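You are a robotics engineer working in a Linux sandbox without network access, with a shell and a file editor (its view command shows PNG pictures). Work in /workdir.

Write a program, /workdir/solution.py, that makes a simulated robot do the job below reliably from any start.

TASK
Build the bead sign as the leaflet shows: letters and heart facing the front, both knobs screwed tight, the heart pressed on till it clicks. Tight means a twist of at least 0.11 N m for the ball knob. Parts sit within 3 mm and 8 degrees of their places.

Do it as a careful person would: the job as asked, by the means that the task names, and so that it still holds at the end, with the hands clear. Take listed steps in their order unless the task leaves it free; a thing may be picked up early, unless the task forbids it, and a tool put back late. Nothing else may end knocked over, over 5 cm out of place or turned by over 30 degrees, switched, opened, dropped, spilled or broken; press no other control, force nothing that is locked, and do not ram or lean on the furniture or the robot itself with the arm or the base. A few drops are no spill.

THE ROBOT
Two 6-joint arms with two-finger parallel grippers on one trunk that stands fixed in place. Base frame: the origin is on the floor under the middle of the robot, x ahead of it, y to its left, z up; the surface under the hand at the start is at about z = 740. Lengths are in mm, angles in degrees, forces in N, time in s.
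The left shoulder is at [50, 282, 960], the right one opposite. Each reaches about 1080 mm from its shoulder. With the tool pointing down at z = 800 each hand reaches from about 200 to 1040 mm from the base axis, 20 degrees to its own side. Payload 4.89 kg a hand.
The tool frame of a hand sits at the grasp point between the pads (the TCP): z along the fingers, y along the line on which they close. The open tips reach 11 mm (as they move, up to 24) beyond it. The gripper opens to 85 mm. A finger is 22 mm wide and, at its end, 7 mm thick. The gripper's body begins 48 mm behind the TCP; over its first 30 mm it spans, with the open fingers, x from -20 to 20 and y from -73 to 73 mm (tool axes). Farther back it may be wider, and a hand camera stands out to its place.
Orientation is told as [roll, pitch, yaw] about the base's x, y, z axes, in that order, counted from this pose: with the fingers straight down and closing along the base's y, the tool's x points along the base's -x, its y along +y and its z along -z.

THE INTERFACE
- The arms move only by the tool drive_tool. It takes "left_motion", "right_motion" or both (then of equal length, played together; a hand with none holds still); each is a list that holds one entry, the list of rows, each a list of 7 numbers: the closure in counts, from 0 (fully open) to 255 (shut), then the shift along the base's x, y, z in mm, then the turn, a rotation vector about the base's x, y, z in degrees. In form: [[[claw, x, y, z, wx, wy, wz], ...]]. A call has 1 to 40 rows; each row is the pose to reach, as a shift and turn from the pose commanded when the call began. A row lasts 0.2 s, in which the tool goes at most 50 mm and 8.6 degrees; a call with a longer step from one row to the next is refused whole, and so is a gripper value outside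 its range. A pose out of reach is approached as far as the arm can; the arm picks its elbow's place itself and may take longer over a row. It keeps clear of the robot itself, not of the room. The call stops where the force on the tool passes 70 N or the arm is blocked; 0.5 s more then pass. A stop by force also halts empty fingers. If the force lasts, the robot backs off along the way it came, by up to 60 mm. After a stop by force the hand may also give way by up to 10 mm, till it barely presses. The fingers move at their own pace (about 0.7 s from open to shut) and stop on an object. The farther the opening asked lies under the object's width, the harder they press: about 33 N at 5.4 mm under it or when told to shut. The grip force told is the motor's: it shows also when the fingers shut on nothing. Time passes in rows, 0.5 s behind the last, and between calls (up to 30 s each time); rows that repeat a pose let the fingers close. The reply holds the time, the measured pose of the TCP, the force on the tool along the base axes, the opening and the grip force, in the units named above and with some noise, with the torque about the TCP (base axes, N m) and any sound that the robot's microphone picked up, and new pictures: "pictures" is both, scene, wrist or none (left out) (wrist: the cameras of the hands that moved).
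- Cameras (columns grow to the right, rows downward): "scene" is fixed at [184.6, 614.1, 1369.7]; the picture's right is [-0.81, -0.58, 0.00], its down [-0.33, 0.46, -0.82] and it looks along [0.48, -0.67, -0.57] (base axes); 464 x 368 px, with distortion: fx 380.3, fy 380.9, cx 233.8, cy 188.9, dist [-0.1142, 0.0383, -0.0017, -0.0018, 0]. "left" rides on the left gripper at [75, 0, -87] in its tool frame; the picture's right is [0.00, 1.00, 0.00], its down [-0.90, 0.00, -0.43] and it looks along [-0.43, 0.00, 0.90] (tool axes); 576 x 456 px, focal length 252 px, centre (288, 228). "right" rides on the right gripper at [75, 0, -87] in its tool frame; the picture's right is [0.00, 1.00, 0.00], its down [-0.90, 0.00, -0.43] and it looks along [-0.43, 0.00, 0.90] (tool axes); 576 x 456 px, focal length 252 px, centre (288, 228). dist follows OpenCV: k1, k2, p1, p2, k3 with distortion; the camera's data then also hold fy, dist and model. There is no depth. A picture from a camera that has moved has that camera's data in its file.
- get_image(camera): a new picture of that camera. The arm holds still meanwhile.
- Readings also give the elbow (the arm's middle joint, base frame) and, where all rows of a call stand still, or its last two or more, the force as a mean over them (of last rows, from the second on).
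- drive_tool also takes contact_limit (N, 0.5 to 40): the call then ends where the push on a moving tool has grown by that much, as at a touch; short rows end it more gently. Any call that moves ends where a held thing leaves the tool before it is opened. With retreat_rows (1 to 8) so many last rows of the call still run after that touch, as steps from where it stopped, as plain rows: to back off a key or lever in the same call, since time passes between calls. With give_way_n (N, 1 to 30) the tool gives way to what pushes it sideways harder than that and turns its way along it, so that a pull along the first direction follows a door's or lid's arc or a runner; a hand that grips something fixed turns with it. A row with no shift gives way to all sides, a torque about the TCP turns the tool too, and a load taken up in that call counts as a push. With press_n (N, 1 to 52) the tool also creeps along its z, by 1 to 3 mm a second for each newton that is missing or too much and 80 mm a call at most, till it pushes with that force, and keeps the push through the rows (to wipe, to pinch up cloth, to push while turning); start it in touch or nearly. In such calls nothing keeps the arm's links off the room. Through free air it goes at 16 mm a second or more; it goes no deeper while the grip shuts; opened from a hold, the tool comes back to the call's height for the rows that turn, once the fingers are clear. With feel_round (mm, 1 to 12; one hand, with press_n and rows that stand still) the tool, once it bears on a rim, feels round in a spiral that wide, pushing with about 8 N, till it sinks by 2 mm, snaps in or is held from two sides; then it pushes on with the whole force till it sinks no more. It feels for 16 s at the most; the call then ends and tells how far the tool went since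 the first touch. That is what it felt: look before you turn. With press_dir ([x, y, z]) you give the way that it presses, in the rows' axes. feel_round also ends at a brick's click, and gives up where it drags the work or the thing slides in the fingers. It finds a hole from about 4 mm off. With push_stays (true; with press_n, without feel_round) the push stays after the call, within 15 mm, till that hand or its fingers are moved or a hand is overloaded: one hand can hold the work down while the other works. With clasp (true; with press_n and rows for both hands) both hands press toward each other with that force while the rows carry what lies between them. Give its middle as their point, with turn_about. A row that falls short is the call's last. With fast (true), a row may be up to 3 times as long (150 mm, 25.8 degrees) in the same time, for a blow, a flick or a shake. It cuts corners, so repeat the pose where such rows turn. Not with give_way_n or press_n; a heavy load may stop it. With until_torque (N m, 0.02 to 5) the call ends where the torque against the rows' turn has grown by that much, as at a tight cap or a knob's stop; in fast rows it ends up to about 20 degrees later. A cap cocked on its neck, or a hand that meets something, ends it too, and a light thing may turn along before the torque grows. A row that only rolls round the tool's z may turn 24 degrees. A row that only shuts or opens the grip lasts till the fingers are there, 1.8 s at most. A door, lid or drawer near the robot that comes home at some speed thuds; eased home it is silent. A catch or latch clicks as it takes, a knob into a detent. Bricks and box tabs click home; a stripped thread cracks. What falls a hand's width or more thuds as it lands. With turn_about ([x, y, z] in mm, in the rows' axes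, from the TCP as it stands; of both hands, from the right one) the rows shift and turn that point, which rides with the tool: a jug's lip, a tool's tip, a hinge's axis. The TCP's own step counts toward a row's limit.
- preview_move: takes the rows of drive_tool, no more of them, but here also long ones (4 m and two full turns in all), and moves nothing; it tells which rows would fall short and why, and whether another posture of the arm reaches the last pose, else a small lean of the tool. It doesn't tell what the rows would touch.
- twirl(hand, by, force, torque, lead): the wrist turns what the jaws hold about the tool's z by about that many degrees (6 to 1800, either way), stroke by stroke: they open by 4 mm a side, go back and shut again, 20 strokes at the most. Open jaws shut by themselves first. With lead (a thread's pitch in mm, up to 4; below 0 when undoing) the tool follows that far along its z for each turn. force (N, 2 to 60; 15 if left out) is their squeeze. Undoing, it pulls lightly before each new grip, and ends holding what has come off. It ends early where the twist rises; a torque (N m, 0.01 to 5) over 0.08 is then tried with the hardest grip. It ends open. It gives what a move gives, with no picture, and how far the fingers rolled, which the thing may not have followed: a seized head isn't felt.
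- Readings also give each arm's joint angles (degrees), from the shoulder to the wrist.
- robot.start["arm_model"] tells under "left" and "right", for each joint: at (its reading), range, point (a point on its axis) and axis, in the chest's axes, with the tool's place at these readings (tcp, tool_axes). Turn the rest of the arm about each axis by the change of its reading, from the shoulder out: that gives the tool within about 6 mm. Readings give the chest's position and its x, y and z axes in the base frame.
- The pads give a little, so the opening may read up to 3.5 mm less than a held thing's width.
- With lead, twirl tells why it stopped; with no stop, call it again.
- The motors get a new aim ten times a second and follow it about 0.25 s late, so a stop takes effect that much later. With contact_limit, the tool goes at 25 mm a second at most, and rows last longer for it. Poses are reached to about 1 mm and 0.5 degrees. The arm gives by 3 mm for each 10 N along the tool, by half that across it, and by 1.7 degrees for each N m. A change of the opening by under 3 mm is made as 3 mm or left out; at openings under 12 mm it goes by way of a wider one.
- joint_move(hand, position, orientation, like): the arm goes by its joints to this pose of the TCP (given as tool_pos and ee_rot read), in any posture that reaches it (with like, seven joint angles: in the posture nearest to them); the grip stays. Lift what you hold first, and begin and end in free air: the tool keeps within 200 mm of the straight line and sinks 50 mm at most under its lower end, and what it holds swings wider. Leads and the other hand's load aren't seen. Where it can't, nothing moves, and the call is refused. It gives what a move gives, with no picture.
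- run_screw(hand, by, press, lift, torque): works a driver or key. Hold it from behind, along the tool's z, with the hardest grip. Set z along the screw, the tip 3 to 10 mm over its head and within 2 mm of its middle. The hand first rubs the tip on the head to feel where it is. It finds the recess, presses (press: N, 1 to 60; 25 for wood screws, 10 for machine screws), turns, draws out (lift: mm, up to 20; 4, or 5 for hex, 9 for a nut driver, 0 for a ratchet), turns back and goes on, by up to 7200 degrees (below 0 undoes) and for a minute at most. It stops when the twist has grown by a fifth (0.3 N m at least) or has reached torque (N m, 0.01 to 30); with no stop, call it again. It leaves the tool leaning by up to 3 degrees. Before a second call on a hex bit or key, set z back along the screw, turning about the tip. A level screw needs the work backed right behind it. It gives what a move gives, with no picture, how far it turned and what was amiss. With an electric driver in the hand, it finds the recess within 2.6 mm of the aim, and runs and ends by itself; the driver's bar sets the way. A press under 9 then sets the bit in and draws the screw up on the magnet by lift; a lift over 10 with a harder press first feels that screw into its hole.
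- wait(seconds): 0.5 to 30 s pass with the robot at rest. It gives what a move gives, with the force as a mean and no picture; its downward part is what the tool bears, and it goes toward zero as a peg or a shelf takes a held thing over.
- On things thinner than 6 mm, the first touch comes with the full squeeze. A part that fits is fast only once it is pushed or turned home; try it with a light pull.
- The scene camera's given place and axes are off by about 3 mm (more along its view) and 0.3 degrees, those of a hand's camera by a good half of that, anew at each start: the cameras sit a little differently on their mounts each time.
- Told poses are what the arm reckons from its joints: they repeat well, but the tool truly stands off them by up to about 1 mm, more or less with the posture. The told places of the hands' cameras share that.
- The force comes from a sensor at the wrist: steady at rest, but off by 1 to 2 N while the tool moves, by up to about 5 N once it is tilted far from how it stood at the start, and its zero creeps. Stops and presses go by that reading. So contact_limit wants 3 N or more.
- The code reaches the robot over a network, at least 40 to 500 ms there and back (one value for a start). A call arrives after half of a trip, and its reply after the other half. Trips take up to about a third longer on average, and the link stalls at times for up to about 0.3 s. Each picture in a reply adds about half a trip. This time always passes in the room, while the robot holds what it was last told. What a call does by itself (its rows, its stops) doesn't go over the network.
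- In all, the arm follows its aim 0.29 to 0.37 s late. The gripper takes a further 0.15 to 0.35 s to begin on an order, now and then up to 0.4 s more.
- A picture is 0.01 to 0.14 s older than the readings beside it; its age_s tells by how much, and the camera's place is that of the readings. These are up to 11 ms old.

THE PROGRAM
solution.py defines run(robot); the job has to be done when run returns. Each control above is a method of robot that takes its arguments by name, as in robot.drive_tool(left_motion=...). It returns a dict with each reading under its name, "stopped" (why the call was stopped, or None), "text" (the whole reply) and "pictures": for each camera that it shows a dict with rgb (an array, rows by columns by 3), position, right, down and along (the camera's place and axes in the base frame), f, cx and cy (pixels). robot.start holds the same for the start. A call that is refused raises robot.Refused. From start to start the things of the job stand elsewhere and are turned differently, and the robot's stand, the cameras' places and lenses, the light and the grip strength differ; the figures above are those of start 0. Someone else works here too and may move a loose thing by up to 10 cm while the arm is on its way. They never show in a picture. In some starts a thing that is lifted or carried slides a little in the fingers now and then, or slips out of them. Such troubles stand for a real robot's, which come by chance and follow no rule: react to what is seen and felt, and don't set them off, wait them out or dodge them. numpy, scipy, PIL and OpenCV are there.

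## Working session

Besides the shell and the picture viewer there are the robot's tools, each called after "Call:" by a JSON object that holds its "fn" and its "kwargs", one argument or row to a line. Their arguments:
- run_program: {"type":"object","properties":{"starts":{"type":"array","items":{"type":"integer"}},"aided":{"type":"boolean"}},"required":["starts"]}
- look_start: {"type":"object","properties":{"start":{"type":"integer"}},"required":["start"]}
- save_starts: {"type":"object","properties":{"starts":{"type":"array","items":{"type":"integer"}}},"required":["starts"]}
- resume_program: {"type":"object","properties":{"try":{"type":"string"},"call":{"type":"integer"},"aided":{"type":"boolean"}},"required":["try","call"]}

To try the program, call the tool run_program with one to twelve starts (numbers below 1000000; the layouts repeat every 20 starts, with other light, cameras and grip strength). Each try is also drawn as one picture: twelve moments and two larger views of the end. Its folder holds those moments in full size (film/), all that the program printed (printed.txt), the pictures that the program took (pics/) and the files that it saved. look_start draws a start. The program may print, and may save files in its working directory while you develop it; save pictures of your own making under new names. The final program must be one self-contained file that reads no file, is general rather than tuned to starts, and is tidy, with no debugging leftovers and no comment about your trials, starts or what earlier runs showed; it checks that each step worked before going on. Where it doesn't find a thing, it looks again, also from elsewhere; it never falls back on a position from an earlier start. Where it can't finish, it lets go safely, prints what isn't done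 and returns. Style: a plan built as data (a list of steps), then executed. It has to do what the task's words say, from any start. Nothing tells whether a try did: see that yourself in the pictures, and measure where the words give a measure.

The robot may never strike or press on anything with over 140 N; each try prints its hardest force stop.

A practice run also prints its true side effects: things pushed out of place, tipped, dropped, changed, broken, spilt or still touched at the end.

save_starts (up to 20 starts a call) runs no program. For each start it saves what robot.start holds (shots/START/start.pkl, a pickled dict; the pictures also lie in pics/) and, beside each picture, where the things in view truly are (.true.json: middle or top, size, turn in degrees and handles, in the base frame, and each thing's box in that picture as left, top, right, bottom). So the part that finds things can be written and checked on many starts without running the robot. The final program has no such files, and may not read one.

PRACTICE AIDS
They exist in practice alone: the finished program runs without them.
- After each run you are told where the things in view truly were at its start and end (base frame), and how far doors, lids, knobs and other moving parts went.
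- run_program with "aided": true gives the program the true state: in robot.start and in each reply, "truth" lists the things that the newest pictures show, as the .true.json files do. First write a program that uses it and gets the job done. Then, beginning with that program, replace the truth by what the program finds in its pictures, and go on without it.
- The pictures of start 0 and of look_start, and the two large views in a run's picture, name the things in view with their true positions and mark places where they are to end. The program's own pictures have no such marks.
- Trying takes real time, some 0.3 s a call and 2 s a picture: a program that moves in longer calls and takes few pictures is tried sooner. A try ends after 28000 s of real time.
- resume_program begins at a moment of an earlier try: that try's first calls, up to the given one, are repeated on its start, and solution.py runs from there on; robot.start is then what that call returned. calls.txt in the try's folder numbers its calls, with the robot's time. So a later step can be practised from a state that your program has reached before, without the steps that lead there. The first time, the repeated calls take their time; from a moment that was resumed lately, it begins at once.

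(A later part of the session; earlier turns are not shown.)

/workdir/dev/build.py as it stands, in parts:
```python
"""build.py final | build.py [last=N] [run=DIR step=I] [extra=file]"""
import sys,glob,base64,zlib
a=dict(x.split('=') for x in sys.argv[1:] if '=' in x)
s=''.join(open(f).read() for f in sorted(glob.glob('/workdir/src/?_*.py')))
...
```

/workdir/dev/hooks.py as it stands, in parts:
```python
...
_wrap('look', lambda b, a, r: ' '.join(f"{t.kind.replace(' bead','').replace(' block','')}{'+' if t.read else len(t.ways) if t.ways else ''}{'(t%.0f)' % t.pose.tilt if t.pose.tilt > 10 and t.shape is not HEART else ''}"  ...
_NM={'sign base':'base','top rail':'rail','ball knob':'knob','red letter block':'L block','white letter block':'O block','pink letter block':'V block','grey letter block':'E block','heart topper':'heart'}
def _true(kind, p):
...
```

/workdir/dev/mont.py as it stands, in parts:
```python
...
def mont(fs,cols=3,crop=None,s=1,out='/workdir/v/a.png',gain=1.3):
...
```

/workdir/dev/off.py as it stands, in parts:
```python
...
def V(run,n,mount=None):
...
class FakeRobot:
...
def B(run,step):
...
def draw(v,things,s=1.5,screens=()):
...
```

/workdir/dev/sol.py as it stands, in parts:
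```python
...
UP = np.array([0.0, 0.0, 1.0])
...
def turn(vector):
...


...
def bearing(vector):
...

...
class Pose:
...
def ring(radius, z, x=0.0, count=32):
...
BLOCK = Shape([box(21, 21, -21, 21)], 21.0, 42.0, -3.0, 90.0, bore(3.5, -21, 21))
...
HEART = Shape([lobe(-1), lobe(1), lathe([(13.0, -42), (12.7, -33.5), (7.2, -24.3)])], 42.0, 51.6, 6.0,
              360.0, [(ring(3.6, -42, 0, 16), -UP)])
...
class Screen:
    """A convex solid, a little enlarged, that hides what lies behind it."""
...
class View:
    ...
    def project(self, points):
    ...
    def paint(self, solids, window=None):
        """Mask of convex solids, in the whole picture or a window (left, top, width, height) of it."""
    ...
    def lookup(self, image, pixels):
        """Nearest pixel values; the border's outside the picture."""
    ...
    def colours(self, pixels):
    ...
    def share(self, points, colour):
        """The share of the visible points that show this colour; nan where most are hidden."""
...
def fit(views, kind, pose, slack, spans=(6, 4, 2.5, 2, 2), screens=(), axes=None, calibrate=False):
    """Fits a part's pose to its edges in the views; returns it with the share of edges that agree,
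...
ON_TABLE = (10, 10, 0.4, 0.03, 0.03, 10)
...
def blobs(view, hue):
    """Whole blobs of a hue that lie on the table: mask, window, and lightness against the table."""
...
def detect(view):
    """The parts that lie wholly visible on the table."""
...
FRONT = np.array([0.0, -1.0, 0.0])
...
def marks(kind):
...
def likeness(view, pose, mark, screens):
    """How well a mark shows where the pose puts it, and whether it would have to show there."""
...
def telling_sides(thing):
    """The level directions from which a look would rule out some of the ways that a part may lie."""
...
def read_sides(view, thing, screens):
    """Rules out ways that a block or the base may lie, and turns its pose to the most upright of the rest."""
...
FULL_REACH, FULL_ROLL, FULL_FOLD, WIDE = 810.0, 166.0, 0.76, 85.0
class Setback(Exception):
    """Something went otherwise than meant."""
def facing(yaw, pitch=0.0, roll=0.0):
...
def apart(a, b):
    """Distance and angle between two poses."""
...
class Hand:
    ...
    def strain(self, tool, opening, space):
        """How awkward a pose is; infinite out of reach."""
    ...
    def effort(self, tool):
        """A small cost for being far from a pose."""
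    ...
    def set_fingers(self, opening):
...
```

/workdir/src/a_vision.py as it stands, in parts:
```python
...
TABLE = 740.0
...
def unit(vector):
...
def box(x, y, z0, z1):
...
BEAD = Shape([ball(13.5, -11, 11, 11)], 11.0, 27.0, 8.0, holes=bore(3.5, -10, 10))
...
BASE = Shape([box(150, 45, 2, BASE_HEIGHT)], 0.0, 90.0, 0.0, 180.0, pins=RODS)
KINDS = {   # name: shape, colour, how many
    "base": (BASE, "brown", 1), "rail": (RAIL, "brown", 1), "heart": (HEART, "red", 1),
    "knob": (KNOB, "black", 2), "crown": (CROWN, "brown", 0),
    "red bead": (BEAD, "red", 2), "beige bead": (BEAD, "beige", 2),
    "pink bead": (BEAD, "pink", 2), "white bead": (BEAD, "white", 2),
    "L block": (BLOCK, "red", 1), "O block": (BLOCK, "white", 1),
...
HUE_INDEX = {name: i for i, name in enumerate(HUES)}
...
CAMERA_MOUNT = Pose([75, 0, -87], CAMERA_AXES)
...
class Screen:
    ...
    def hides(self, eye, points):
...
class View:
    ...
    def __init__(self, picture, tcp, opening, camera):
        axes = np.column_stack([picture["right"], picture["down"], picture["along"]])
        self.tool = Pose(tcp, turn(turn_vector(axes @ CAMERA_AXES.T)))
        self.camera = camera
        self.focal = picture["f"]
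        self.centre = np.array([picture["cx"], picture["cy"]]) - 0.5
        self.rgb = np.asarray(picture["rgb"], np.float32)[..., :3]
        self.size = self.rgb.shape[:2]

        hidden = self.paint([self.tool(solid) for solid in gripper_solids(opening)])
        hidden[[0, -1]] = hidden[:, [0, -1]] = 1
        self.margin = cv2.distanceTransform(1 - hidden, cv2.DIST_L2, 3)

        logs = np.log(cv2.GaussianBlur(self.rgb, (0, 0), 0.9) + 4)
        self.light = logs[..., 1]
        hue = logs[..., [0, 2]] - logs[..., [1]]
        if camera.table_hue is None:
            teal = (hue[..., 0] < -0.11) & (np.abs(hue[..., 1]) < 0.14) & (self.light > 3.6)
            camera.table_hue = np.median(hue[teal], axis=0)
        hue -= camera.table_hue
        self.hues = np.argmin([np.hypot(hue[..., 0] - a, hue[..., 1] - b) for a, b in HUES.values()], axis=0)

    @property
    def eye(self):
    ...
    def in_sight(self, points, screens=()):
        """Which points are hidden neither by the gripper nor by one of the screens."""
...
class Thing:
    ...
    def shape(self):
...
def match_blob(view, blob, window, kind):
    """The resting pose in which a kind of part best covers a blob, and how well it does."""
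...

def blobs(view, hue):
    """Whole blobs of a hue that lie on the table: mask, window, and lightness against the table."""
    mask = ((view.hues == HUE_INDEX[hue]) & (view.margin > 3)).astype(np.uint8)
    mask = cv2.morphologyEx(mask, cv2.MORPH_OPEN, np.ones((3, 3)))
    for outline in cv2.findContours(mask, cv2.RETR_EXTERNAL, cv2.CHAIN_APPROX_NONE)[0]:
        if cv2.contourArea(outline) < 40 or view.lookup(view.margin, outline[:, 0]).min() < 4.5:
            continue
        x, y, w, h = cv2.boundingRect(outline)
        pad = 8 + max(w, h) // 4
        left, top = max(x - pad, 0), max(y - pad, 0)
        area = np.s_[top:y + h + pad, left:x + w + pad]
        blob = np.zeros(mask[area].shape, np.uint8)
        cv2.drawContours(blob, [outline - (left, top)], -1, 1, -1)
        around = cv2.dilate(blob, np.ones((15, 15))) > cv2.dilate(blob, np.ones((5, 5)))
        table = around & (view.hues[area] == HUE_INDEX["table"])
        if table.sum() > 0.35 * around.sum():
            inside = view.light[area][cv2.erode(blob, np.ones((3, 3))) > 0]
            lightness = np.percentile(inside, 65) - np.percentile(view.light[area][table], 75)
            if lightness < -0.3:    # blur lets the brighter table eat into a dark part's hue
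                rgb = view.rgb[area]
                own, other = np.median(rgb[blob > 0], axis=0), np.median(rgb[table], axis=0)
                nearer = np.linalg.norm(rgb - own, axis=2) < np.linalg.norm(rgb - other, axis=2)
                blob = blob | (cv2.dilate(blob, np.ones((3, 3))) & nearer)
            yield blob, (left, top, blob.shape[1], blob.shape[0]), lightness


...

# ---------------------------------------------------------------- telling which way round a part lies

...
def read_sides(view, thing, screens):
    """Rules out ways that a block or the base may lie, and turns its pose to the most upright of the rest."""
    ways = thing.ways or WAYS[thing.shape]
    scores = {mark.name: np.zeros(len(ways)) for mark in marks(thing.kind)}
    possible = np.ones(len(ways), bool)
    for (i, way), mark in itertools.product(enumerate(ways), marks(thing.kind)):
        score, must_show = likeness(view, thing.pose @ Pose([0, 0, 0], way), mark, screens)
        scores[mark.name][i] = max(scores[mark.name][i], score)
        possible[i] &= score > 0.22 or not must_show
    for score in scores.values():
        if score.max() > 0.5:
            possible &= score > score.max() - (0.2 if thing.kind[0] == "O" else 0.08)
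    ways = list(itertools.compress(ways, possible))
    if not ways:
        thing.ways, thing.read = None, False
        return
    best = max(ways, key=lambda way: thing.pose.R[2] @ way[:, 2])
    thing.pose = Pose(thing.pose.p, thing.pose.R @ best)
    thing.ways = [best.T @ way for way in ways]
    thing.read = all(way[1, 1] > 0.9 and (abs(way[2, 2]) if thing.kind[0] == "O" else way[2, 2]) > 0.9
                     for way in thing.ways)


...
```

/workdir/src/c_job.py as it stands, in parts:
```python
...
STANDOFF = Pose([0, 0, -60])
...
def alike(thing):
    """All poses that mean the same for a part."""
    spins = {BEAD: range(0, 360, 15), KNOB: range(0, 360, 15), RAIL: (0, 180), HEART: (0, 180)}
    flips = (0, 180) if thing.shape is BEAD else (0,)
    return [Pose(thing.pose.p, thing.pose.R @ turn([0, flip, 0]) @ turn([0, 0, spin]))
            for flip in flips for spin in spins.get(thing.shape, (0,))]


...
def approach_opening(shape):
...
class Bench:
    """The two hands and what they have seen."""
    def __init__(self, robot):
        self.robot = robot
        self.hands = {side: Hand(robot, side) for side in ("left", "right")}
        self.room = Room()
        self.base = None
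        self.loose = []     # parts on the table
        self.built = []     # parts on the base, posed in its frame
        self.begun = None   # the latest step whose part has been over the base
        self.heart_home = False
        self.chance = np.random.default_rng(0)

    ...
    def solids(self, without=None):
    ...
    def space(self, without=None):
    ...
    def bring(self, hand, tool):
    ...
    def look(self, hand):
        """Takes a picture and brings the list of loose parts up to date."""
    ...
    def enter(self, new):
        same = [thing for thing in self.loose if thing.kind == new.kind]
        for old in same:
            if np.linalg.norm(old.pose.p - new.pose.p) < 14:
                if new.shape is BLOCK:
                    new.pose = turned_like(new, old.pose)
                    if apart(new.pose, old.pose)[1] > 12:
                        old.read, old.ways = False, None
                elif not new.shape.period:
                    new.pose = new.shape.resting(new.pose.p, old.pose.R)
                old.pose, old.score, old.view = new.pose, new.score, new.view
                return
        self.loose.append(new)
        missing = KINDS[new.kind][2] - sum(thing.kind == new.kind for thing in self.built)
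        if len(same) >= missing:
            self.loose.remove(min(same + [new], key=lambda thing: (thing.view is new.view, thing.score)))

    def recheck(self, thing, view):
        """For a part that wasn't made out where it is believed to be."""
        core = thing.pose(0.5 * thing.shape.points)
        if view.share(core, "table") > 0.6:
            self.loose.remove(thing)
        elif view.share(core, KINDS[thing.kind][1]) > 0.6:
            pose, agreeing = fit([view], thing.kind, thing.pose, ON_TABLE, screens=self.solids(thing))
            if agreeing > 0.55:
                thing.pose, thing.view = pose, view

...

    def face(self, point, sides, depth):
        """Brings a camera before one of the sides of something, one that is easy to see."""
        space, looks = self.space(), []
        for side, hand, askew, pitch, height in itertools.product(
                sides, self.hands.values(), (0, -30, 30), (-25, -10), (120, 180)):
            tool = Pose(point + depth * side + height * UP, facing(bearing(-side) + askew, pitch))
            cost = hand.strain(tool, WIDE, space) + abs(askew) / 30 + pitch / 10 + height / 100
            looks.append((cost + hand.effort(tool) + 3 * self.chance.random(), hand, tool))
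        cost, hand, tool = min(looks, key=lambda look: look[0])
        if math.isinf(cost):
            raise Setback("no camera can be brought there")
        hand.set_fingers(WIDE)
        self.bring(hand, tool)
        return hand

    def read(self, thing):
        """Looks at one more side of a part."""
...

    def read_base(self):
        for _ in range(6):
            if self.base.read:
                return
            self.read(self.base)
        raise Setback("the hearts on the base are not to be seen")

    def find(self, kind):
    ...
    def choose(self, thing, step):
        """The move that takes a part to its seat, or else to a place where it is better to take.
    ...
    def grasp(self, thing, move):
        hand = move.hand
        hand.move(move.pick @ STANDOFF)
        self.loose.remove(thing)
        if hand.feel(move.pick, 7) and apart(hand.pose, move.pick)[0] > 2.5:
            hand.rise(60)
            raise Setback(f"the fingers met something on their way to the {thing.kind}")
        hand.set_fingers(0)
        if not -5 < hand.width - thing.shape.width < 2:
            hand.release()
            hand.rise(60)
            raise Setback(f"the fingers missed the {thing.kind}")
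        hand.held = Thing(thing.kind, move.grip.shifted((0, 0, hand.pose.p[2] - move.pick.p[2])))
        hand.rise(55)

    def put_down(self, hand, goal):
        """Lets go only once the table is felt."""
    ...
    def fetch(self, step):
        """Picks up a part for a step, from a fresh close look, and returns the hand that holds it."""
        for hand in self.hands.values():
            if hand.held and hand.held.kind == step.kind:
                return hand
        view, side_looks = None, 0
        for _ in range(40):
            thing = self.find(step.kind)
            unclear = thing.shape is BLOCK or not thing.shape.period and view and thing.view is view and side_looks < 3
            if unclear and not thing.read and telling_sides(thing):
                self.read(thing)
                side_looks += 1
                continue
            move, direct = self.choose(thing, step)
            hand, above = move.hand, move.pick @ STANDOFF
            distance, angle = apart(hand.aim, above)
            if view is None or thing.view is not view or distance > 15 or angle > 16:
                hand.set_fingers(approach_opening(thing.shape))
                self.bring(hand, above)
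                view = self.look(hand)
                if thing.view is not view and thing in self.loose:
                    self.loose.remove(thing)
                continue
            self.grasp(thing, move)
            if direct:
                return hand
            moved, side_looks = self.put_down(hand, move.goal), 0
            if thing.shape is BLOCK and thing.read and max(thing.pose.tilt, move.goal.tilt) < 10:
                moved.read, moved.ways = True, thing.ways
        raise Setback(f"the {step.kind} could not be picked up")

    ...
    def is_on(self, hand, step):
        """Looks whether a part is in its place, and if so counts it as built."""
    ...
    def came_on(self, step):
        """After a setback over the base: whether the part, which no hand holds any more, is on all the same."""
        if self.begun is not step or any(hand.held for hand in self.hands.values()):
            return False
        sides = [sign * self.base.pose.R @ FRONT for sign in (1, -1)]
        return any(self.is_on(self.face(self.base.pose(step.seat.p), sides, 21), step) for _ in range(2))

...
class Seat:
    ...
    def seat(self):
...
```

View /workdir/v/a.png

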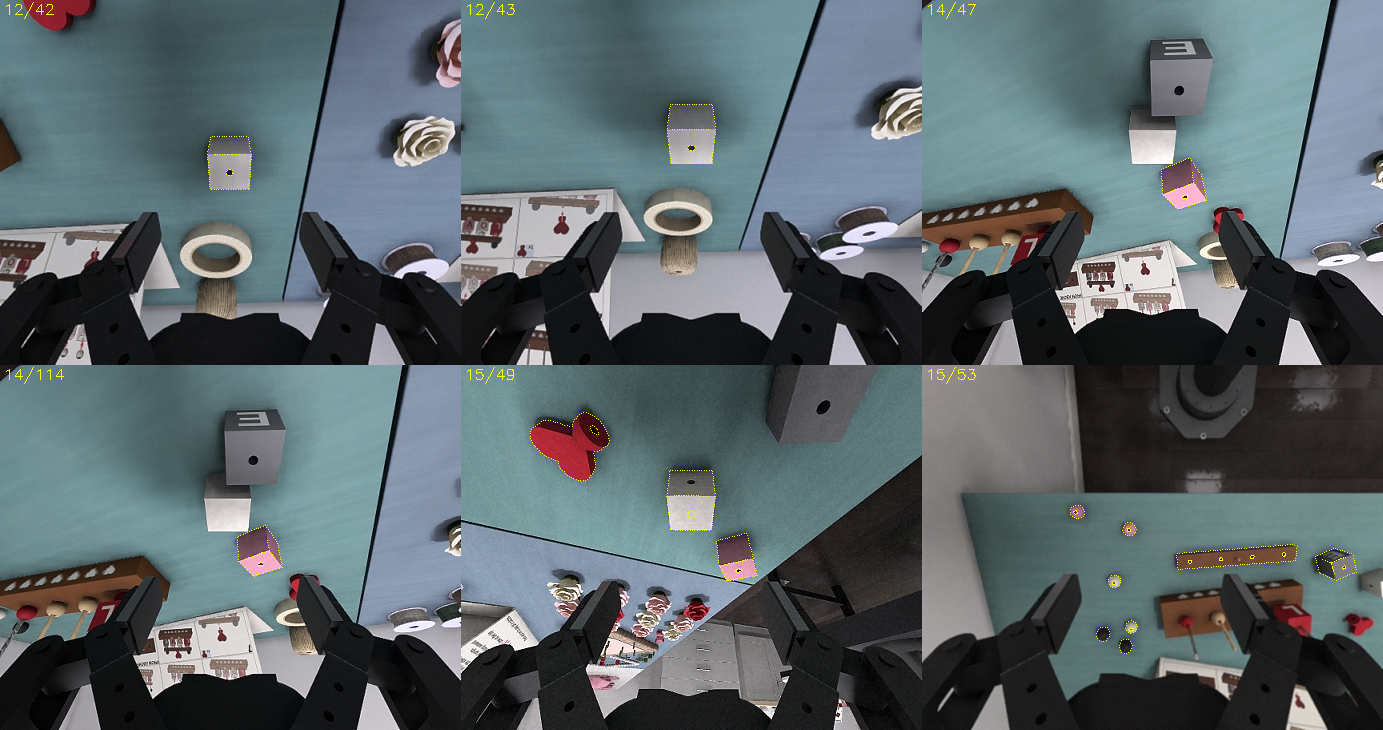

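```bash
cd /workdir; cat > /tmp/k.py <<'E'
import sys,re; sys.path.insert(0,'/workdir/dev')
from off import *
ims=[]
for r,n in [('15',52),('15',51)]:
    v=V('023_start'+r,n); im=draw(v,detect(v),0.8); ims.append(im)
    print([(w,round(l,2)) for b,w,l in blobs(v,'plain')])
mont(ims,3,gain=1.1)
# amplitude of marks on true / plain faces
NM={'red letter block':'L block','white letter block':'O block','pink letter block':'V block','grey letter block':'E block'}
S={}
for run in sorted(glob.glob('/workdir/runs/02[03]_*')):
    r=run.split('/')[-1]
    for f in sorted(glob.glob(run+'/v*.pkl'))[:46:1 if r=='023_start12' else 2]:
        v=V(r,int(f[-7:-4]))
        T=[x for x in v.truth if x['name'] in NM and x['tilt']==0 and x['centre'][2]<765]
        P={x['name']:Pose(x['centre'],turn([0,0,x['yaw']])) for x in T}
        for x in T:
            k=NM[x['name']]; scr=[Screen(p(BLOCK.points)) for n,p in P.items() if n!=x['name']]
            pose,ag=fit([v],k,P[x['name']],ON_TABLE,(3,2))
            if ag<0.6: continue
            for q in (0,90,180,270):
                for m in marks(k)[1:]:
                    for tag,p in ([(m.name+str(q==0),pose@Pose([0,0,0],turn([0,0,q])))] if m.name=='front' else [('hole'+str(q==0),pose@Pose([0,0,0],turn([0,0,q])@turn([90*(q>0),0,0])))]):
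                        sc,must=likeness(v,p,m,scr)
                        if must:
                            pts=p(m.points); c=v.colours(v.project(pts)[None])[0]; pat=m.pattern-m.pattern.mean()
                            S.setdefault((k[0],tag),[]).append((sc,np.linalg.norm(pat@c/(pat@pat))/np.linalg.norm(c.mean(0))))
for k in sorted(S): a=np.array(S[k]); print(k,len(a),np.percentile(a[:,0],[0,5,50,95,100]),np.percentile(a[:,1],[0,5,50,95,100]))
E
python3 /tmp/k.py | cut -c1-200
```

```text
[((226, 147, 123, 132), np.float32(-0.41))]
[((234, 146, 107, 118), np.float32(0.41))]
('E', 'frontFalse') 85 [0.01 0.02 0.06 0.16 0.39] [0.   0.01 0.03 0.08 0.76]
('E', 'frontTrue') 31 [0.28 0.79 0.86 0.9  0.9 ] [0.52 0.95 1.14 1.6  1.75]
('E', 'holeFalse') 7 [0. 0. 0. 0. 0.] [0.02 0.02 0.04 0.05 0.05]
('E', 'holeTrue') 44 [0.8  0.88 0.92 0.95 0.95] [0.68 0.82 1.05 1.23 1.26]
('L', 'frontFalse') 73 [0.01 0.05 0.14 0.22 0.31] [0.01 0.03 0.07 0.15 0.74]
('L', 'frontTrue') 30 [0.66 0.82 0.89 0.91 0.91] [1.63 1.78 1.87 2.02 2.29]
('L', 'holeFalse') 4 [0.   0.   0.   0.06 0.07] [0.02 0.02 0.03 0.06 0.06]
('L', 'holeTrue') 27 [0.73 0.78 0.92 0.94 0.95] [0.88 0.91 1.08 1.19 1.22]
('O', 'frontFalse') 74 [0.   0.01 0.04 0.09 0.12] [0.   0.   0.02 0.04 0.06]
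('O', 'frontTrue') 18 [0.7  0.71 0.76 0.78 0.79] [0.56 0.56 0.78 0.87 0.92]
('O', 'holeFalse') 10 [0.   0.   0.   0.02 0.03] [0.01 0.01 0.03 0.04 0.04]
('O', 'holeTrue') 40 [0.83 0.87 0.92 0.95 0.95] [0.83 0.83 0.98 1.13 1.18]
('V', 'frontFalse') 60 [0.01 0.04 0.12 0.19 0.21] [0.01 0.02 0.06 0.08 0.2 ]
('V', 'frontTrue') 16 [0.66 0.7  0.73 0.78 0.81] [0.66 0.67 0.74 0.86 0.91]
('V', 'holeFalse') 6 [0.   0.   0.   0.01 0.02] [0.01 0.01 0.01 0.03 0.03]
('V', 'holeTrue') 24 [0.88 0.88 0.92 0.94 0.94] [0.66 0.83 1.07 1.17 1.23]
```

View /workdir/v/a.png

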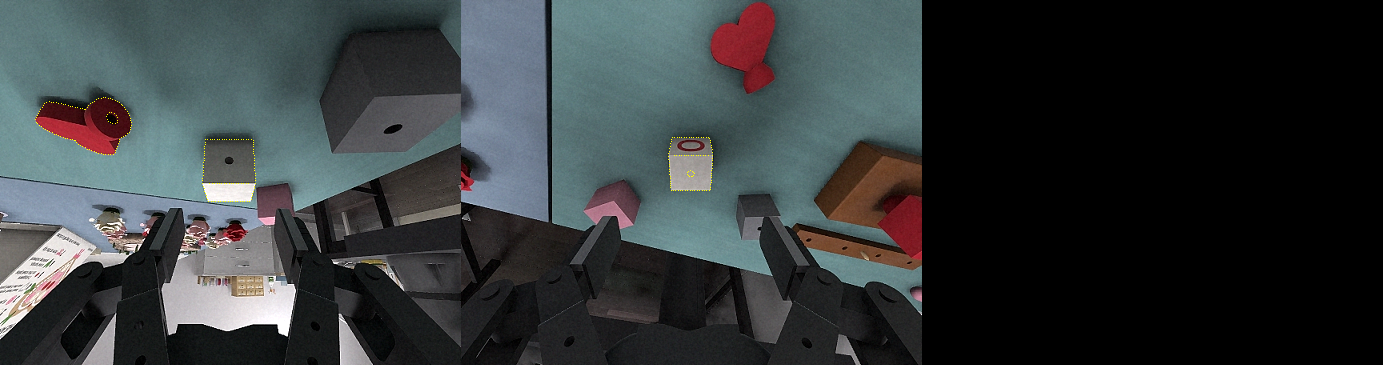

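```bash
cd /workdir; cat > /tmp/k.py <<'E'
import sys,re; sys.path.insert(0,'/workdir/dev')
from off import *
b=B('023_start12',9); t=[x for x in b.loose if x.kind=='O block'][0]; print(t.pose.p,t.pose.yaw)
for n in (41,42,43):
    v=V('023_start12',n); b.enter([x for x in detect(v) if x.kind=='O block'][0]); read_sides(v,t,[]); print(n,v.tool.p,round(v.tool.yaw),[tuple((t.pose.R@w@FRONT).round().astype(int).tolist()) for w in t.ways],[s.round(1) for s in telling_sides(t)])
sp=b.space(); h=b.hands['left']
for s in telling_sides(t):
    print(s.round(1),[round(h.strain(Pose(np.array([*t.pose.p[:2],760])+21*s+H*UP,facing(bearing(-s)+a,p)),WIDE,sp),1) for a in (0,-30,30) for p in (-25,-10) for H in (120,180)])
NM={'white letter block':'O block','grey letter block':'E block'}; S={}
for run in sorted(glob.glob('/workdir/runs/02[03]_*')):
    r=run.split('/')[-1]
    for f in sorted(glob.glob(run+'/v*.pkl'))[:60]:
        v=V(r,int(f[-7:-4]))
        for x in v.truth:
            if x['name'] in NM and x['centre'][2]<765:
                u=v.project(np.array(x['centre'],float))
                for blob,w,l in blobs(v,'plain'):
                    q=(u-w[:2]).round().astype(int)
                    if 0<=q[0]<w[2] and 0<=q[1]<w[3] and blob[q[1],q[0]]:
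                        area=np.s_[w[1]:w[1]+w[3],w[0]:w[0]+w[2]]; own=np.percentile(v.light[area][cv2.erode(blob,np.ones((3,3)))>0],65)
                        top=np.median(v.lookup(v.light,v.project(x['centre']+np.vstack([ring(15,21),ring(8,21)]))))
                        S.setdefault(x['name'],[]).append((l,top-(own-l)))
for k in S: a=np.array(S[k]); print(k,len(a),np.percentile(a[:,0],[0,2,50,98,100]),np.percentile(a[:,1],[0,2,50,98,100]))
E
python3 /tmp/k.py | cut -c1-260
```

```text
[767.9  341.26 761.01] 176.5740628596136
41 [746.9 342.9 880. ] 176 [(0, -1, 0), (0, 1, 0), (0, -1, 0), (0, 1, 0), (1, 0, 0), (1, 0, 0)] [array([0.1, 1. , 0. ]), array([-0.1, -1. , -0. ]), array([ 1. , -0.1,  0. ])]
42 [746.  342.3 880.6] 177 [(0, -1, 0), (0, 1, 0), (0, -1, 0), (0, 1, 0), (1, 0, 0), (1, 0, 0)] [array([ 0.,  1., -0.]), array([-0., -1.,  0.]), array([ 1., -0.,  0.])]
43 [746.3 341.5 880. ] 177 [(0, -1, 0), (0, 1, 0), (0, -1, 0), (0, 1, 0), (1, 0, 0), (1, 0, 0)] [array([0.1, 1. , 0. ]), array([-0.1, -1. , -0. ]), array([ 1. , -0.1,  0. ])]
[0.1 1.  0. ] [0.7, 0.7, 0.6, 0.6, 1.1, 1.1, 1.0, 1.0, 0.3, 0.3, 0.3, 0.3]
[-0.1 -1.  -0. ] [0.5, 0.5, 0.5, 0.5, 0.2, 0.2, 0.2, 0.2, 0.9, 0.9, 0.8, 0.8]
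[ 1.  -0.1  0. ] [inf, inf, inf, inf, np.float64(1.3), np.float64(1.5), 1.2, 1.2, 1.5, np.float64(1.7), 1.5, 1.5]
white letter block 180 [-0.42 -0.17  0.49  0.63  0.73] [0.19 0.25 0.5  0.63 0.72]
grey letter block 172 [-0.49 -0.2  -0.06  0.11  0.16] [-0.31 -0.21 -0.06  0.1   0.16]
```

```bash
cd /workdir; cat > /tmp/k.py <<'E'
import sys,re; sys.path.insert(0,'/workdir/dev')
from off import *
b=B('023_start12',9); t=[x for x in b.loose if x.kind=='O block'][0]; print([(x.kind,x.pose.p.round()) for x in b.loose if x.shape in (BLOCK,HEART)])
v=V('023_start12',42); b.enter([x for x in detect(v) if x.kind=='O block'][0])
scr=[Screen(s) for s in b.solids(t)]
for q in (0,90,180,270): print(likeness(v,t.pose@Pose([0,0,0],turn([0,0,q])),marks('O block')[2],scr), likeness(v,t.pose@Pose([0,0,0],turn([0,0,q])),marks('O block')[2],[]))
E
python3 /tmp/k.py | cut -c1-400; grep -E "look.* O[0-9+]" runs/023_start12/log.txt | head -8 | cut -c1-150
```

```text
[('heart', array([623., 222., 748.])), ('V block', array([543., 331., 761.])), ('O block', array([768., 341., 761.])), ('E block', array([487., 147., 761.]))]
(0.0, False) (0.0, False)
(0.020890844985842705, np.True_) (0.020890844985842705, np.True_)
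(0.0, False) (0.0, False)
(0.0, False) (0.0, False)
  look rail red red pink pink beige beige knob white L+ heart V6 O6 E+ /16
  look rail red white white L+ heart V6 O6 E+ /16
  look rail beige knob L+ heart V4 O6 E+ /16
  look rail red red pink beige white knob white L+ heart O6 /16
  look rail beige knob white white L+ V4 O6 E+ /16
  look rail red beige L+ heart O6 E+ /16
  look rail red red pink pink beige beige white knob white L+ heart O6 /16
  look rail beige knob white white L+ heart V4 O6 E+ /16
```

```bash
cd /workdir; cat > /tmp/k.py <<'E'
import sys,re; sys.path.insert(0,'/workdir/dev')
from off import *
r='023_start12'; b=Bench(FakeRobot()); txt=open(f'/workdir/runs/{r}/log.txt').read()
last=None
for n in [int(a) for a in re.findall(r'view (\d+)\n(?:   fit.*\n)*  look',txt)]:
    if n>43: break
    v=V(r,n); h=b.hands[v.side]; h.picture=lambda: v; b.look(h)
    for t in b.loose:
        if t.kind=='O block' and t.view is v and t.ways:
            s=(sorted({tuple((t.pose.R@w@FRONT).round().astype(int).tolist()) for w in t.ways}),[x.round().tolist() for x in telling_sides(t)])
            if s!=last: print(n,len(t.ways),s); last=s
E
python3 /tmp/k.py | cut -c1-200; sed -n '/== step 9/,$p' runs/023_start12/log.txt | head -22 | cut -c1-130
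```

```text
4 6 ([(-1, 0, 0), (0, 1, 0), (1, 0, 0)], [[-1.0, 0.0, -0.0], [1.0, -0.0, 0.0], [0.0, 1.0, 0.0]])
== step 9 thread (Seat(kind='O block', x=-33.0, z=60.0, tip=139.0, yaw=0.0),) call 173 t395
   #174 t398 drive l n3  p[707.2  51.7 958.9] r[   0.1   -0.7 -101.1] F[ 0.2 -0.7 -0.4] Tz-0.030 w85.0 
   #176 t403 drive l n17  p[746.9 343.2 880.2] r[ -0.1 -24.8 -33.5] F[-0.1 -1.5 -0.3] Tz0.060 w85.0 
   #177 t404 drive l n2 {'pictures': 'wrist'} p[747.  343.2 880.5] r[ -0.1 -24.8 -33.5] F[-0.2 -1.3 -0.7] Tz0.060 w85.0 
   view 40
  look knob heart E24 /11
   #179 t407 drive l n8  p[746.9 342.9 880. ] r[ -0.3 -24.9  -3.4] F[-0.1 -0.9 -0.2] Tz0.040 w85.0 
   #180 t409 drive l n2 {'pictures': 'wrist'} p[746.9 342.9 880. ] r[ -0.3 -24.9  -3.4] F[-0.3 -1.3 -0.3] Tz0.060 w85.0 
   view 41
  look O6 /11
   #182 t412 drive l n5  p[746.  342.3 880.5] r[ 0.  -9.9 -3. ] F[ 0.4 -0.9 -0.1] Tz0.000 w85.0 
   #183 t413 drive l n2 {'pictures': 'wrist'} p[746.  342.3 880.6] r[  0. -10.  -3.] F[ 0.4 -1.  -0.1] Tz0.000 w85.0 
   view 42
  look O6 /11
   #185 t416 drive l n5  p[746.3 341.6 879.9] r[ -0.1 -25.1  -2.9] F[-0.5 -1.1 -0.5] Tz0.040 w85.0 
   #186 t417 drive l n2 {'pictures': 'wrist'} p[746.3 341.5 880. ] r[ -0.1 -25.1  -2.9] F[-0.5 -1.  -0.2] Tz0.030 w85.0 
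   view 43
  look O6 /11
   #188 t419 drive l n3  p[746.3 341.5 880. ] r[ -0.1 -25.1  -2.9] F[-0.5 -0.9 -0.6] Tz0.040 w85.0 
   #189 t421 drive l n2 {'pictures': 'wrist'} p[746.3 341.5 880. ] r[ -0.1 -25.1  -2.9] F[-0.5 -0.7 -0.5] Tz0.020 w85.0 
   view 44
  look O6 /11
```

```bash
cd /workdir; python3 - <<'E'
s=open('src/a_vision.py').read()
def rep(a,b):
    global s
    assert s.count(a)==1,(s.count(a),a); s=s.replace(a,b)
def between(a,b,new):
    global s
    i=s.index(a); j=s.index(b,i); s=s[:i]+new+s[j:]
between("def blobs(view, hue):","# ---------------------------------------------------------------- telling",'''def outlines(mask):
    mask = cv2.morphologyEx(mask.astype(np.uint8), cv2.MORPH_OPEN, np.ones((3, 3)))
    found = cv2.findContours(mask, cv2.RETR_EXTERNAL, cv2.CHAIN_APPROX_NONE)[0]
    return [outline[:, 0] for outline in found if cv2.contourArea(outline) >= 40]


def halves(outline):
    """Cuts the outline of two parts that overlap in the picture at its two deepest notches."""
    hull = np.sort(cv2.convexHull(outline, returnPoints=False)[:, 0])
    notches = []
    for first, last in zip(hull, np.append(hull[1:], hull[0] + len(outline))):
        bay = outline[np.arange(first, last + 1) % len(outline)] - outline[first]
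        depths = np.abs(bay @ unit(bay[-1, ::-1] * (1.0, -1.0)))
        notches.append((depths.max(), (first + depths.argmax()) % len(outline)))
    (_, a), (depth, b) = sorted(notches)[-2:]
    a, b = sorted((a, b))
    parts = [outline[a:b + 1], np.vstack([outline[b:], outline[:a + 1]])] if depth > 2.5 else []
    return [part for part in parts if cv2.contourArea(part) >= 40]


def identify(view, hue, outline):
    """The part on the table that has this outline, if there is one."""
    if view.lookup(view.margin, outline).min() < 4.5:
        return None
    x, y, w, h = cv2.boundingRect(outline)
    pad = 8 + max(w, h) // 4
    left, top = max(x - pad, 0), max(y - pad, 0)
    area = np.s_[top:y + h + pad, left:x + w + pad]
    blob = cv2.drawContours(np.zeros(view.light[area].shape, np.uint8), [outline - (left, top)], -1, 1, -1)
    around = cv2.dilate(blob, np.ones((15, 15))) > cv2.dilate(blob, np.ones((5, 5)))
    table = around & (view.hues[area] == HUE_INDEX["table"])
    if table.sum() < 0.35 * around.sum():
        return None
    table_light = np.percentile(view.light[area][table], 75)
    lightness = np.percentile(view.light[area][blob > 0], 70) - table_light
    if lightness < -0.3:    # blur lets the brighter table eat into a dark part's hue
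        rgb = view.rgb[area]
        own, other = np.median(rgb[blob > 0], axis=0), np.median(rgb[table], axis=0)
        nearer = np.linalg.norm(rgb - own, axis=2) < np.linalg.norm(rgb - other, axis=2)
        blob = blob | (cv2.dilate(blob, np.ones((3, 3))) & nearer)

    kinds = [kind for kind, (_, colour, count) in KINDS.items() if colour == hue and count]
    if hue == "plain":
        kinds = ["O block"] + ["white bead"] * int(lightness > 0) + ["knob"] * int(lightness < -0.5)
    convex = cv2.fillConvexPoly(np.zeros_like(blob), cv2.convexHull(cv2.findNonZero(blob)), 1)
    window = (left, top, blob.shape[1], blob.shape[0])
    matches = [match_blob(view, blob if kind == "heart" else convex, window, kind) for kind in kinds]
    matches = [thing for thing in matches if thing.score > 0.65]
    for thing in matches:
        thing.pose, agreeing = fit([view], thing.kind, thing.pose, ON_TABLE, (5, 3, 2, 2))
        thing.score = (thing.score + agreeing) / 2
    best = max(matches, key=lambda thing: thing.score, default=None)
    if not best or best.score < 0.62:
        return None
    if best.kind == "O block":  # white and grey differ surely only on the lit top
        top_face = best.pose(np.vstack([ring(8, 21), ring(16, 21)]))
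        lightness = np.median(view.lookup(view.light, view.project(top_face))) - table_light
        if -0.5 < lightness < 0.15:
            best.kind = "E block"
        elif lightness < 0.27:
            return None
    return best


def detect(view):
    """The parts that lie wholly visible on the table."""
    found = []
    for hue in ("brown", "red", "pink", "beige", "plain"):
        for outline in outlines((view.hues == HUE_INDEX[hue]) & (view.margin > 3)):
            whole = identify(view, hue, outline)
            found += [whole] if whole else filter(None, (identify(view, hue, half) for half in halves(outline)))
    return found


''')
rep("best = max(ways, key=lambda way: thing.pose.R[2] @ way[:, 2])","best = max(ways, key=lambda way: thing.pose.R[2] @ way[:, 2] + 0.05 * np.trace(way))")
open('src/a_vision.py','w').write(s)

s=open('src/c_job.py').read()
rep("flips = (0, 180) if thing.shape is BEAD else (0,)",'flips = (0, 180) if thing.shape is BEAD or thing.kind == "O block" and thing.pose.tilt > 10 else (0,)')
rep('''        same = [thing for thing in self.loose if thing.kind == new.kind]
''','''        self.loose = [old for old in self.loose if old.kind == new.kind or apart(old.pose, new.pose)[0] > 14]
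        same = [thing for thing in self.loose if thing.kind == new.kind]
''')
between("    def face(self","    def read_base(",'''    def face(self, point, sides, depth, screens):
        """Brings a camera before one of the sides of something: one that is easy to see, and not as before."""
        space, screens, looks = self.space(), [Screen(solid) for solid in screens], []
        for side, hand, askew, pitch, height in itertools.product(
                sides, self.hands.values(), (0, -30, 30), (-25, -10), (120, 180)):
            middle = point + depth * side
            tool = Pose(middle + height * UP, facing(bearing(-side) + askew, pitch))
            cost = hand.strain(tool, WIDE, space) + hand.effort(tool) + abs(askew) / 30 + pitch / 10 + height / 100
            corners = middle + np.array([15 * (i * np.cross(side, UP) + j * UP) for i in (-1, 1) for j in (-1, 1)])
            cost += 5 * any(screen.hides(tool(CAMERA_MOUNT.p), corners).any() for screen in screens)
            cost += sum(2 * np.less(apart(tool, old), (70, 50)).all() for old in self.outlooks[-8:])
            looks.append((cost + self.chance.random(), hand, tool))
        cost, hand, tool = min(looks, key=lambda look: look[0])
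        if math.isinf(cost):
            raise Setback("no camera can be brought there")
        self.outlooks.append(tool)
        hand.set_fingers(WIDE)
        self.bring(hand, tool)
        return hand

    def read(self, thing):
        """Looks at one more side of a part; tells whether it was made out."""
        point, depth = np.array([*thing.pose.p[:2], TABLE + 20]), 45 if thing.shape is BASE else 21
        return self.look(self.face(point, telling_sides(thing), depth, self.solids(thing))) is thing.view

''')
rep("        self.heart_home = False\n","        self.outlooks = []  # poses from which sides were looked at\n        self.heart_home = False\n")
rep("return any(self.is_on(self.face(self.base.pose(step.seat.p), sides, 21), step) for _ in range(2))",
    "return any(self.is_on(self.face(self.base.pose(step.seat.p), sides, 21, ()), step) for _ in range(2))")
between("        view, side_looks = None, 0","        raise Setback(f\"the {step.kind} could not be picked up",'''        view, side_looks, approaches = None, 0, 0
        for _ in range(40):
            thing = self.find(step.kind)
            fresh = view is not None and thing.view is view
            unclear = thing.shape is BLOCK or not thing.shape.period and fresh and side_looks < 3
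            if unclear and not thing.read and telling_sides(thing):
                side_looks += 1
                if not self.read(thing) and side_looks % 3 == 0:
                    self.forget(thing)
                continue
            move, direct = self.choose(thing, step)
            hand, above = move.hand, move.pick @ STANDOFF
            if not fresh or approaches < 4 and np.greater(apart(hand.aim, above), (15, 16)).any():
                approaches += 1
                hand.set_fingers(approach_opening(thing.shape))
                self.bring(hand, above)
                view = self.look(hand)
                if thing.view is not view:
                    self.forget(thing)
                continue
            self.grasp(thing, move)
            if direct:
                return hand
            moved, side_looks, approaches = self.put_down(hand, move.goal), 0, 0
            if thing.shape is BLOCK and thing.read and max(thing.pose.tilt, move.goal.tilt) < 10:
                moved.read, moved.ways = True, thing.ways
''')
rep('''        hand.move(move.pick @ STANDOFF)
        self.loose.remove(thing)
''','''        hand.set_fingers(approach_opening(thing.shape))
        if np.greater(apart(hand.aim, move.pick @ STANDOFF), (15, 16)).any():
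            self.bring(hand, move.pick @ STANDOFF)
        hand.move(move.pick @ STANDOFF)
        self.forget(thing)
''')
rep('''    def recheck(self''','''    def forget(self, thing):
        self.loose = [other for other in self.loose if other is not thing]

    def recheck(self''')
rep('''> 0.6:
            self.loose.remove(thing)''','''> 0.6:
            self.forget(thing)''')
rep("self.loose.remove(min(same","self.forget(min(same")
open('src/c_job.py','w').write(s)
E
python3 dev/build.py; cat > dev/tdet2.py <<'E'
import sys,time; sys.path.insert(0,'/workdir/dev')
from off import *
NM={'sign base':'base','top rail':'rail','ball knob':'knob','red letter block':'L block','white letter block':'O block','pink letter block':'V block','grey letter block':'E block','heart topper':'heart'}
S={}; t0=time.time(); bad=[]; miss=[]
for run in sorted(sum([glob.glob(f'/workdir/runs/{a}*') for a in sys.argv[2:]],[])):
    r=run.split('/')[-1]
    for f in sorted(glob.glob(run+'/v*.pkl'))[:int(sys.argv[1])]:
        n=int(f[-7:-4]); v=V(r,n); D=detect(v); T=[(NM.get(x['name'],x['name'].replace(' sign','')),x) for x in v.truth]
        for t in D:
            if t.kind not in('heart','base') and not [x for k,x in T if k==t.kind and np.linalg.norm(x['centre'][:2]-t.pose.p[:2])<12]: bad.append(f'{r[1:3]}.{r[9:]}/{n} {t.kind} {t.score:.2f} {t.pose.p[:2].round()}')
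        for k,x in T:
            if k in KINDS and k!='base' and x['centre'][2]<765 and np.linalg.norm(x['centre']-v.eye.p)<260 and v.in_sight(x['centre']+box(24,24,-14,24)).all():
                ok=any(t.kind==k and np.linalg.norm(x['centre'][:2]-t.pose.p[:2])<20 for t in D); S.setdefault(k,[]).append(ok)
                if not ok and k!='rail': miss.append(f'{r[1:3]}.{r[9:]}/{n}{k[:2]}')
print(len(bad),bad[:20]); print(miss[:30]); print({k:f'{sum(x)}/{len(x)}' for k,x in S.items()},round(time.time()-t0))
E
python3 dev/tdet2.py 70 023 022 > /tmp/o1 & python3 dev/tdet2.py 75 020; wait; cat /tmp/o1
```

```text
ok 1778
17 ['20.1/34 red bead 0.65 [769. 192.]', '20.1/39 white bead 0.91 [ 619. -335.]', '20.1/47 red bead 0.66 [770. 193.]', '20.2/17 E block 0.62 [627. 292.]', '20.2/47 red bead 0.62 [767. 194.]', '20.2/49 L block 0.63 [ 802. -216.]', '20.2/60 red bead 0.63 [765. 198.]', '20.2/68 red bead 0.67 [767. 197.]', '20.3/42 red bead 0.67 [550. -44.]', '20.3/43 red bead 0.64 [550. -45.]', '20.6/13 red bead 0.66 [595. 147.]', '20.6/35 red bead 0.63 [633. 135.]', '20.7/20 red bead 0.65 [770. -62.]', '20.7/26 red bead 0.66 [748. -55.]', '20.7/51 red bead 0.72 [771. -24.]', '20.9/17 red bead 0.64 [728. 269.]', '20.9/41 rail 0.65 [ 561. -120.]']
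['20.2/40O ', '20.7/36V ', '20.7/40O ', '20.7/46O ', '20.7/51O ', '20.7/61O ']
{'pink bead': '18/18', 'beige bead': '4/4', 'red bead': '8/8', 'white bead': '19/19', 'L block': '14/14', 'E block': '10/10', 'O block': '14/19', 'V block': '13/14', 'knob': '13/13', 'rail': '1/4', 'heart': '1/1'} 83
14 ['22.10/20 red bead 0.64 [758. 335.]', '22.9/17 red bead 0.70 [729. 270.]', '23.12/16 red bead 0.68 [587. 204.]', '23.14/34 red bead 0.67 [842. 268.]', '23.14/49 E block 0.65 [910. 237.]', '23.14/60 E block 0.68 [912. 237.]', '23.14/62 E block 0.63 [910. 238.]', '23.14/69 E block 0.70 [910. 238.]', '23.15/35 red bead 0.63 [770. 207.]', '23.15/40 red bead 0.67 [769. 206.]', '23.15/57 rail 0.67 [615. -66.]', '23.15/57 red bead 0.64 [769. 207.]', '23.15/63 red bead 0.64 [770. 208.]', '23.15/69 rail 0.67 [616. -66.]']
['23.12/40O ', '23.12/69O ', '23.14/65O ', '23.15/41E ']
{'red bead': '7/7', 'L block': '31/31', 'beige bead': '5/5', 'pink bead': '10/10', 'white bead': '6/6', 'rail': '0/1', 'O block': '62/65', 'knob': '6/6', 'V block': '11/11', 'E block': '28/29'} 85
```

```bash
cd /workdir; cat > /tmp/k.py <<'E'
import sys,re; sys.path.insert(0,'/workdir/dev')
from off import *
import sol
ims=[]
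for r,n in [('020_start2',40),('020_start7',40),('020_start7',46),('023_start12',40),('023_start12',69),('023_start14',65),('023_start15',41),('023_start14',47),('023_start14',114)]:
    v=V(r,n); D=detect(v); im=draw(v,D,1)
    x=[x for x in v.truth if x['name']==('grey' if r[-2:]=='15' else 'white')+' letter block'][0]; u=v.project(np.array(x['centre'],float))
    top=np.median(v.lookup(v.light,v.project(x['centre']+np.vstack([ring(15,21),ring(8,21)])))); P=v.project(x['centre']+ring(40,-21)); tl=v.lookup(v.light,P)[v.lookup(v.hues,P)==0]
    print(r,n,[(t.kind,round(t.score,2)) for t in D if t.shape is BLOCK],round(top-np.percentile(tl,75),2),np.exp(top).round(),np.exp(np.percentile(tl,[25,75])).round())
    ims.append(cv2.getRectSubPix(im,(200,200),tuple(map(float,u))))
mont(ims,5,gain=1)
E
python3 /tmp/k.py | cut -c1-200
```

```text
020_start2 40 [] 0.21 160.0 [ 79. 130.]
020_start7 40 [('V block', np.float64(0.96))] 0.38 145.0 [ 67. 100.]
020_start7 46 [('V block', np.float64(0.96))] 0.37 142.0 [65. 98.]
023_start12 40 [] 0.47 136.0 [74. 85.]
023_start12 69 [] 0.49 172.0 [ 85. 105.]
023_start14 65 [('V block', np.float64(0.96)), ('E block', np.float64(0.87))] 0.57 185.0 [ 89. 105.]
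023_start15 41 [('L block', np.float64(0.98)), ('V block', np.float64(0.92))] 0.04 103.0 [83. 98.]
023_start14 47 [('V block', np.float64(0.95)), ('O block', np.float64(0.87)), ('E block', np.float64(0.93))] 0.62 205.0 [ 79. 111.]
023_start14 114 [('V block', np.float64(0.96)), ('O block', np.float64(0.82)), ('E block', np.float64(0.94))] 0.58 200.0 [ 77. 112.]
```

View /workdir/v/a.png

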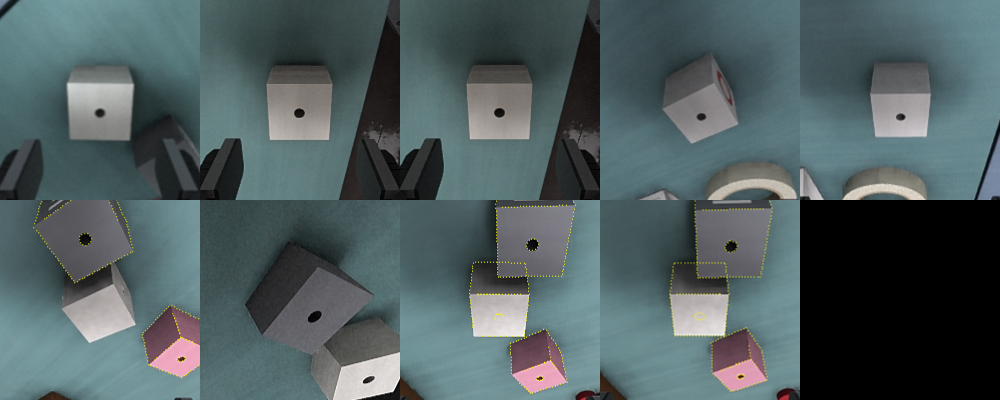

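```bash
cd /workdir; cat > /tmp/k.py <<'E'
import sys,re; sys.path.insert(0,'/workdir/dev')
from off import *
NM={'white letter block':'O','grey letter block':'E'}; S={}
for run in sorted(glob.glob('/workdir/runs/02[023]_*')+glob.glob('/workdir/runs/019_*')):
    r=run.split('/')[-1]
    for f in sorted(glob.glob(run+'/v*.pkl'))[:56]:
        v=V(r,int(f[-7:-4]))
        for x in v.truth:
            if x['name'] in NM and x['centre'][2]<765 and v.in_sight(x['centre']+box(30,30,-21,21)).all():
                pts=x['centre']+np.vstack([ring(15,21),ring(8,21)])
                if v.share(pts,'white')<0.8: continue
                c=np.log(v.lookup(cv2.GaussianBlur(v.rgb,(0,0),1),v.project(pts))+4); hue=np.median(c[:,[0,2]]-c[:,[1]],axis=0)-v.camera.table_hue
                m=v.paint([x['centre']+box(21,21,-21,21)@turn([0,0,x['yaw']]).T]); a=(cv2.dilate(m,np.ones((15,15)))>cv2.dilate(m,np.ones((5,5))))&(v.hues==0)
                if a.sum()<30: continue
                top=np.median(c[:,1]); S.setdefault(NM[x['name']],[]).append((*(top-np.percentile(v.light[a],[75,50])),*hue,hue[0]-hue[1]))
for k in S:
    a=np.array(S[k]); print(k,len(a))
    for j,n in enumerate(['l75','l50','rg','bg','r-b']): print('  ',n,np.percentile(a[:,j],[0,1,10,50,90,99,100]))
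    print('   mix',np.percentile(a[:,1]+3*a[:,4],[0,1,10,50,90,99,100]))
E
python3 /tmp/k.py | cut -c1-200
```

```text
O 286
   l75 [0.19 0.23 0.39 0.51 0.58 0.71 0.73]
   l50 [0.42 0.46 0.51 0.61 0.69 0.83 0.84]
   rg [0.2  0.2  0.25 0.27 0.28 0.28 0.29]
   bg [-0.06 -0.05 -0.04 -0.03 -0.02 -0.01  0.01]
   r-b [0.21 0.22 0.28 0.3  0.32 0.33 0.33]
   mix [1.1  1.14 1.36 1.51 1.61 1.77 1.82]
E 321
   l75 [-0.47 -0.25 -0.13 -0.05  0.05  0.14  0.16]
   l50 [-0.46 -0.13 -0.04  0.05  0.21  0.32  0.39]
   rg [0.23 0.24 0.24 0.25 0.25 0.26 0.27]
   bg [0.02 0.02 0.03 0.03 0.03 0.04 0.04]
   r-b [0.2  0.21 0.21 0.22 0.22 0.24 0.24]
   mix [0.12 0.52 0.61 0.7  0.87 1.02 1.1 ]
```

```bash
cd /workdir; python3 - <<'E'
s=open('src/a_vision.py').read()
def rep(a,b):
    global s
    assert s.count(a)==1,(s.count(a),a); s=s.replace(a,b)
def between(a,b,new):
    global s
    i=s.index(a); j=s.index(b,i); s=s[:i]+new+s[j:]
rep("        hue -= camera.table_hue\n","        hue -= camera.table_hue\n        self.whiteness = self.light - 5 * hue[..., 1]   # the white parts are warm, the grey one bluish\n")
between('    if best.kind == "O block":','def detect','''    if best.kind == "O block":  # white and grey differ surely only on the lit top
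        top_face = best.pose(np.vstack([ring(8, 21), ring(16, 21)]))
        if np.median(view.lookup(view.whiteness, view.project(top_face))) < table_light + 0.16:
            best.kind = "E block"
    return best


''')
rep("def identify(view, hue, outline):","def identify(view, hue, outline, least_score):")
rep("best.score < 0.62:","best.score < least_score:")
rep('''            whole = identify(view, hue, outline)
            found += [whole] if whole else filter(None, (identify(view, hue, half) for half in halves(outline)))
''','''            whole = identify(view, hue, outline, 0.62)
            found += [whole] if whole else filter(None, (identify(view, hue, half, 0.76) for half in halves(outline)))
''')
open('src/a_vision.py','w').write(s)
E
python3 dev/build.py extra=dev/x5.py; python3 dev/tdet2.py 70 023 022 > /tmp/o1 & python3 dev/tdet2.py 75 020 019; wait; cat /tmp/o1; ls runs/023_start14/state_09* runs/023_start12/state_09*
```

```text
ok 1799
2 ['20.1/39 white bead 0.91 [ 619. -335.]', '20.2/49 L block 0.63 [ 802. -216.]']
['19.1/49E ', '19.2/38O ', '20.2/40O ', '20.7/36V ']
{'pink bead': '37/37', 'beige bead': '8/8', 'red bead': '16/16', 'white bead': '36/36', 'L block': '27/27', 'E block': '21/22', 'O block': '24/26', 'V block': '49/50', 'rail': '1/9', 'knob': '18/18', 'heart': '4/4'} 175
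2 ['23.15/57 rail 0.67 [615. -66.]', '23.15/69 rail 0.67 [616. -66.]']
['23.15/41E ']
{'red bead': '7/7', 'L block': '31/31', 'beige bead': '5/5', 'pink bead': '10/10', 'white bead': '6/6', 'rail': '0/1', 'O block': '65/65', 'knob': '6/6', 'V block': '11/11', 'E block': '28/29'} 93
runs/023_start12/state_09_173.pkl
runs/023_start12/state_09_300.pkl
runs/023_start12/state_09_425.pkl
runs/023_start12/state_09_446.pkl
runs/023_start12/state_09_597.pkl
runs/023_start14/state_09_187.pkl
runs/023_start14/state_09_209.pkl
runs/023_start14/state_09_334.pkl
runs/023_start14/state_09_459.pkl
runs/023_start14/state_09_584.pkl
```

```bash
cd /workdir; sed -i "s/_WHICH = .*/_WHICH = ('O', 'V', 'E', 'rail', 'knob', 'heart')/" dev/x5.py; python3 dev/build.py extra=dev/x5.py
```

```text
ok 1799
```

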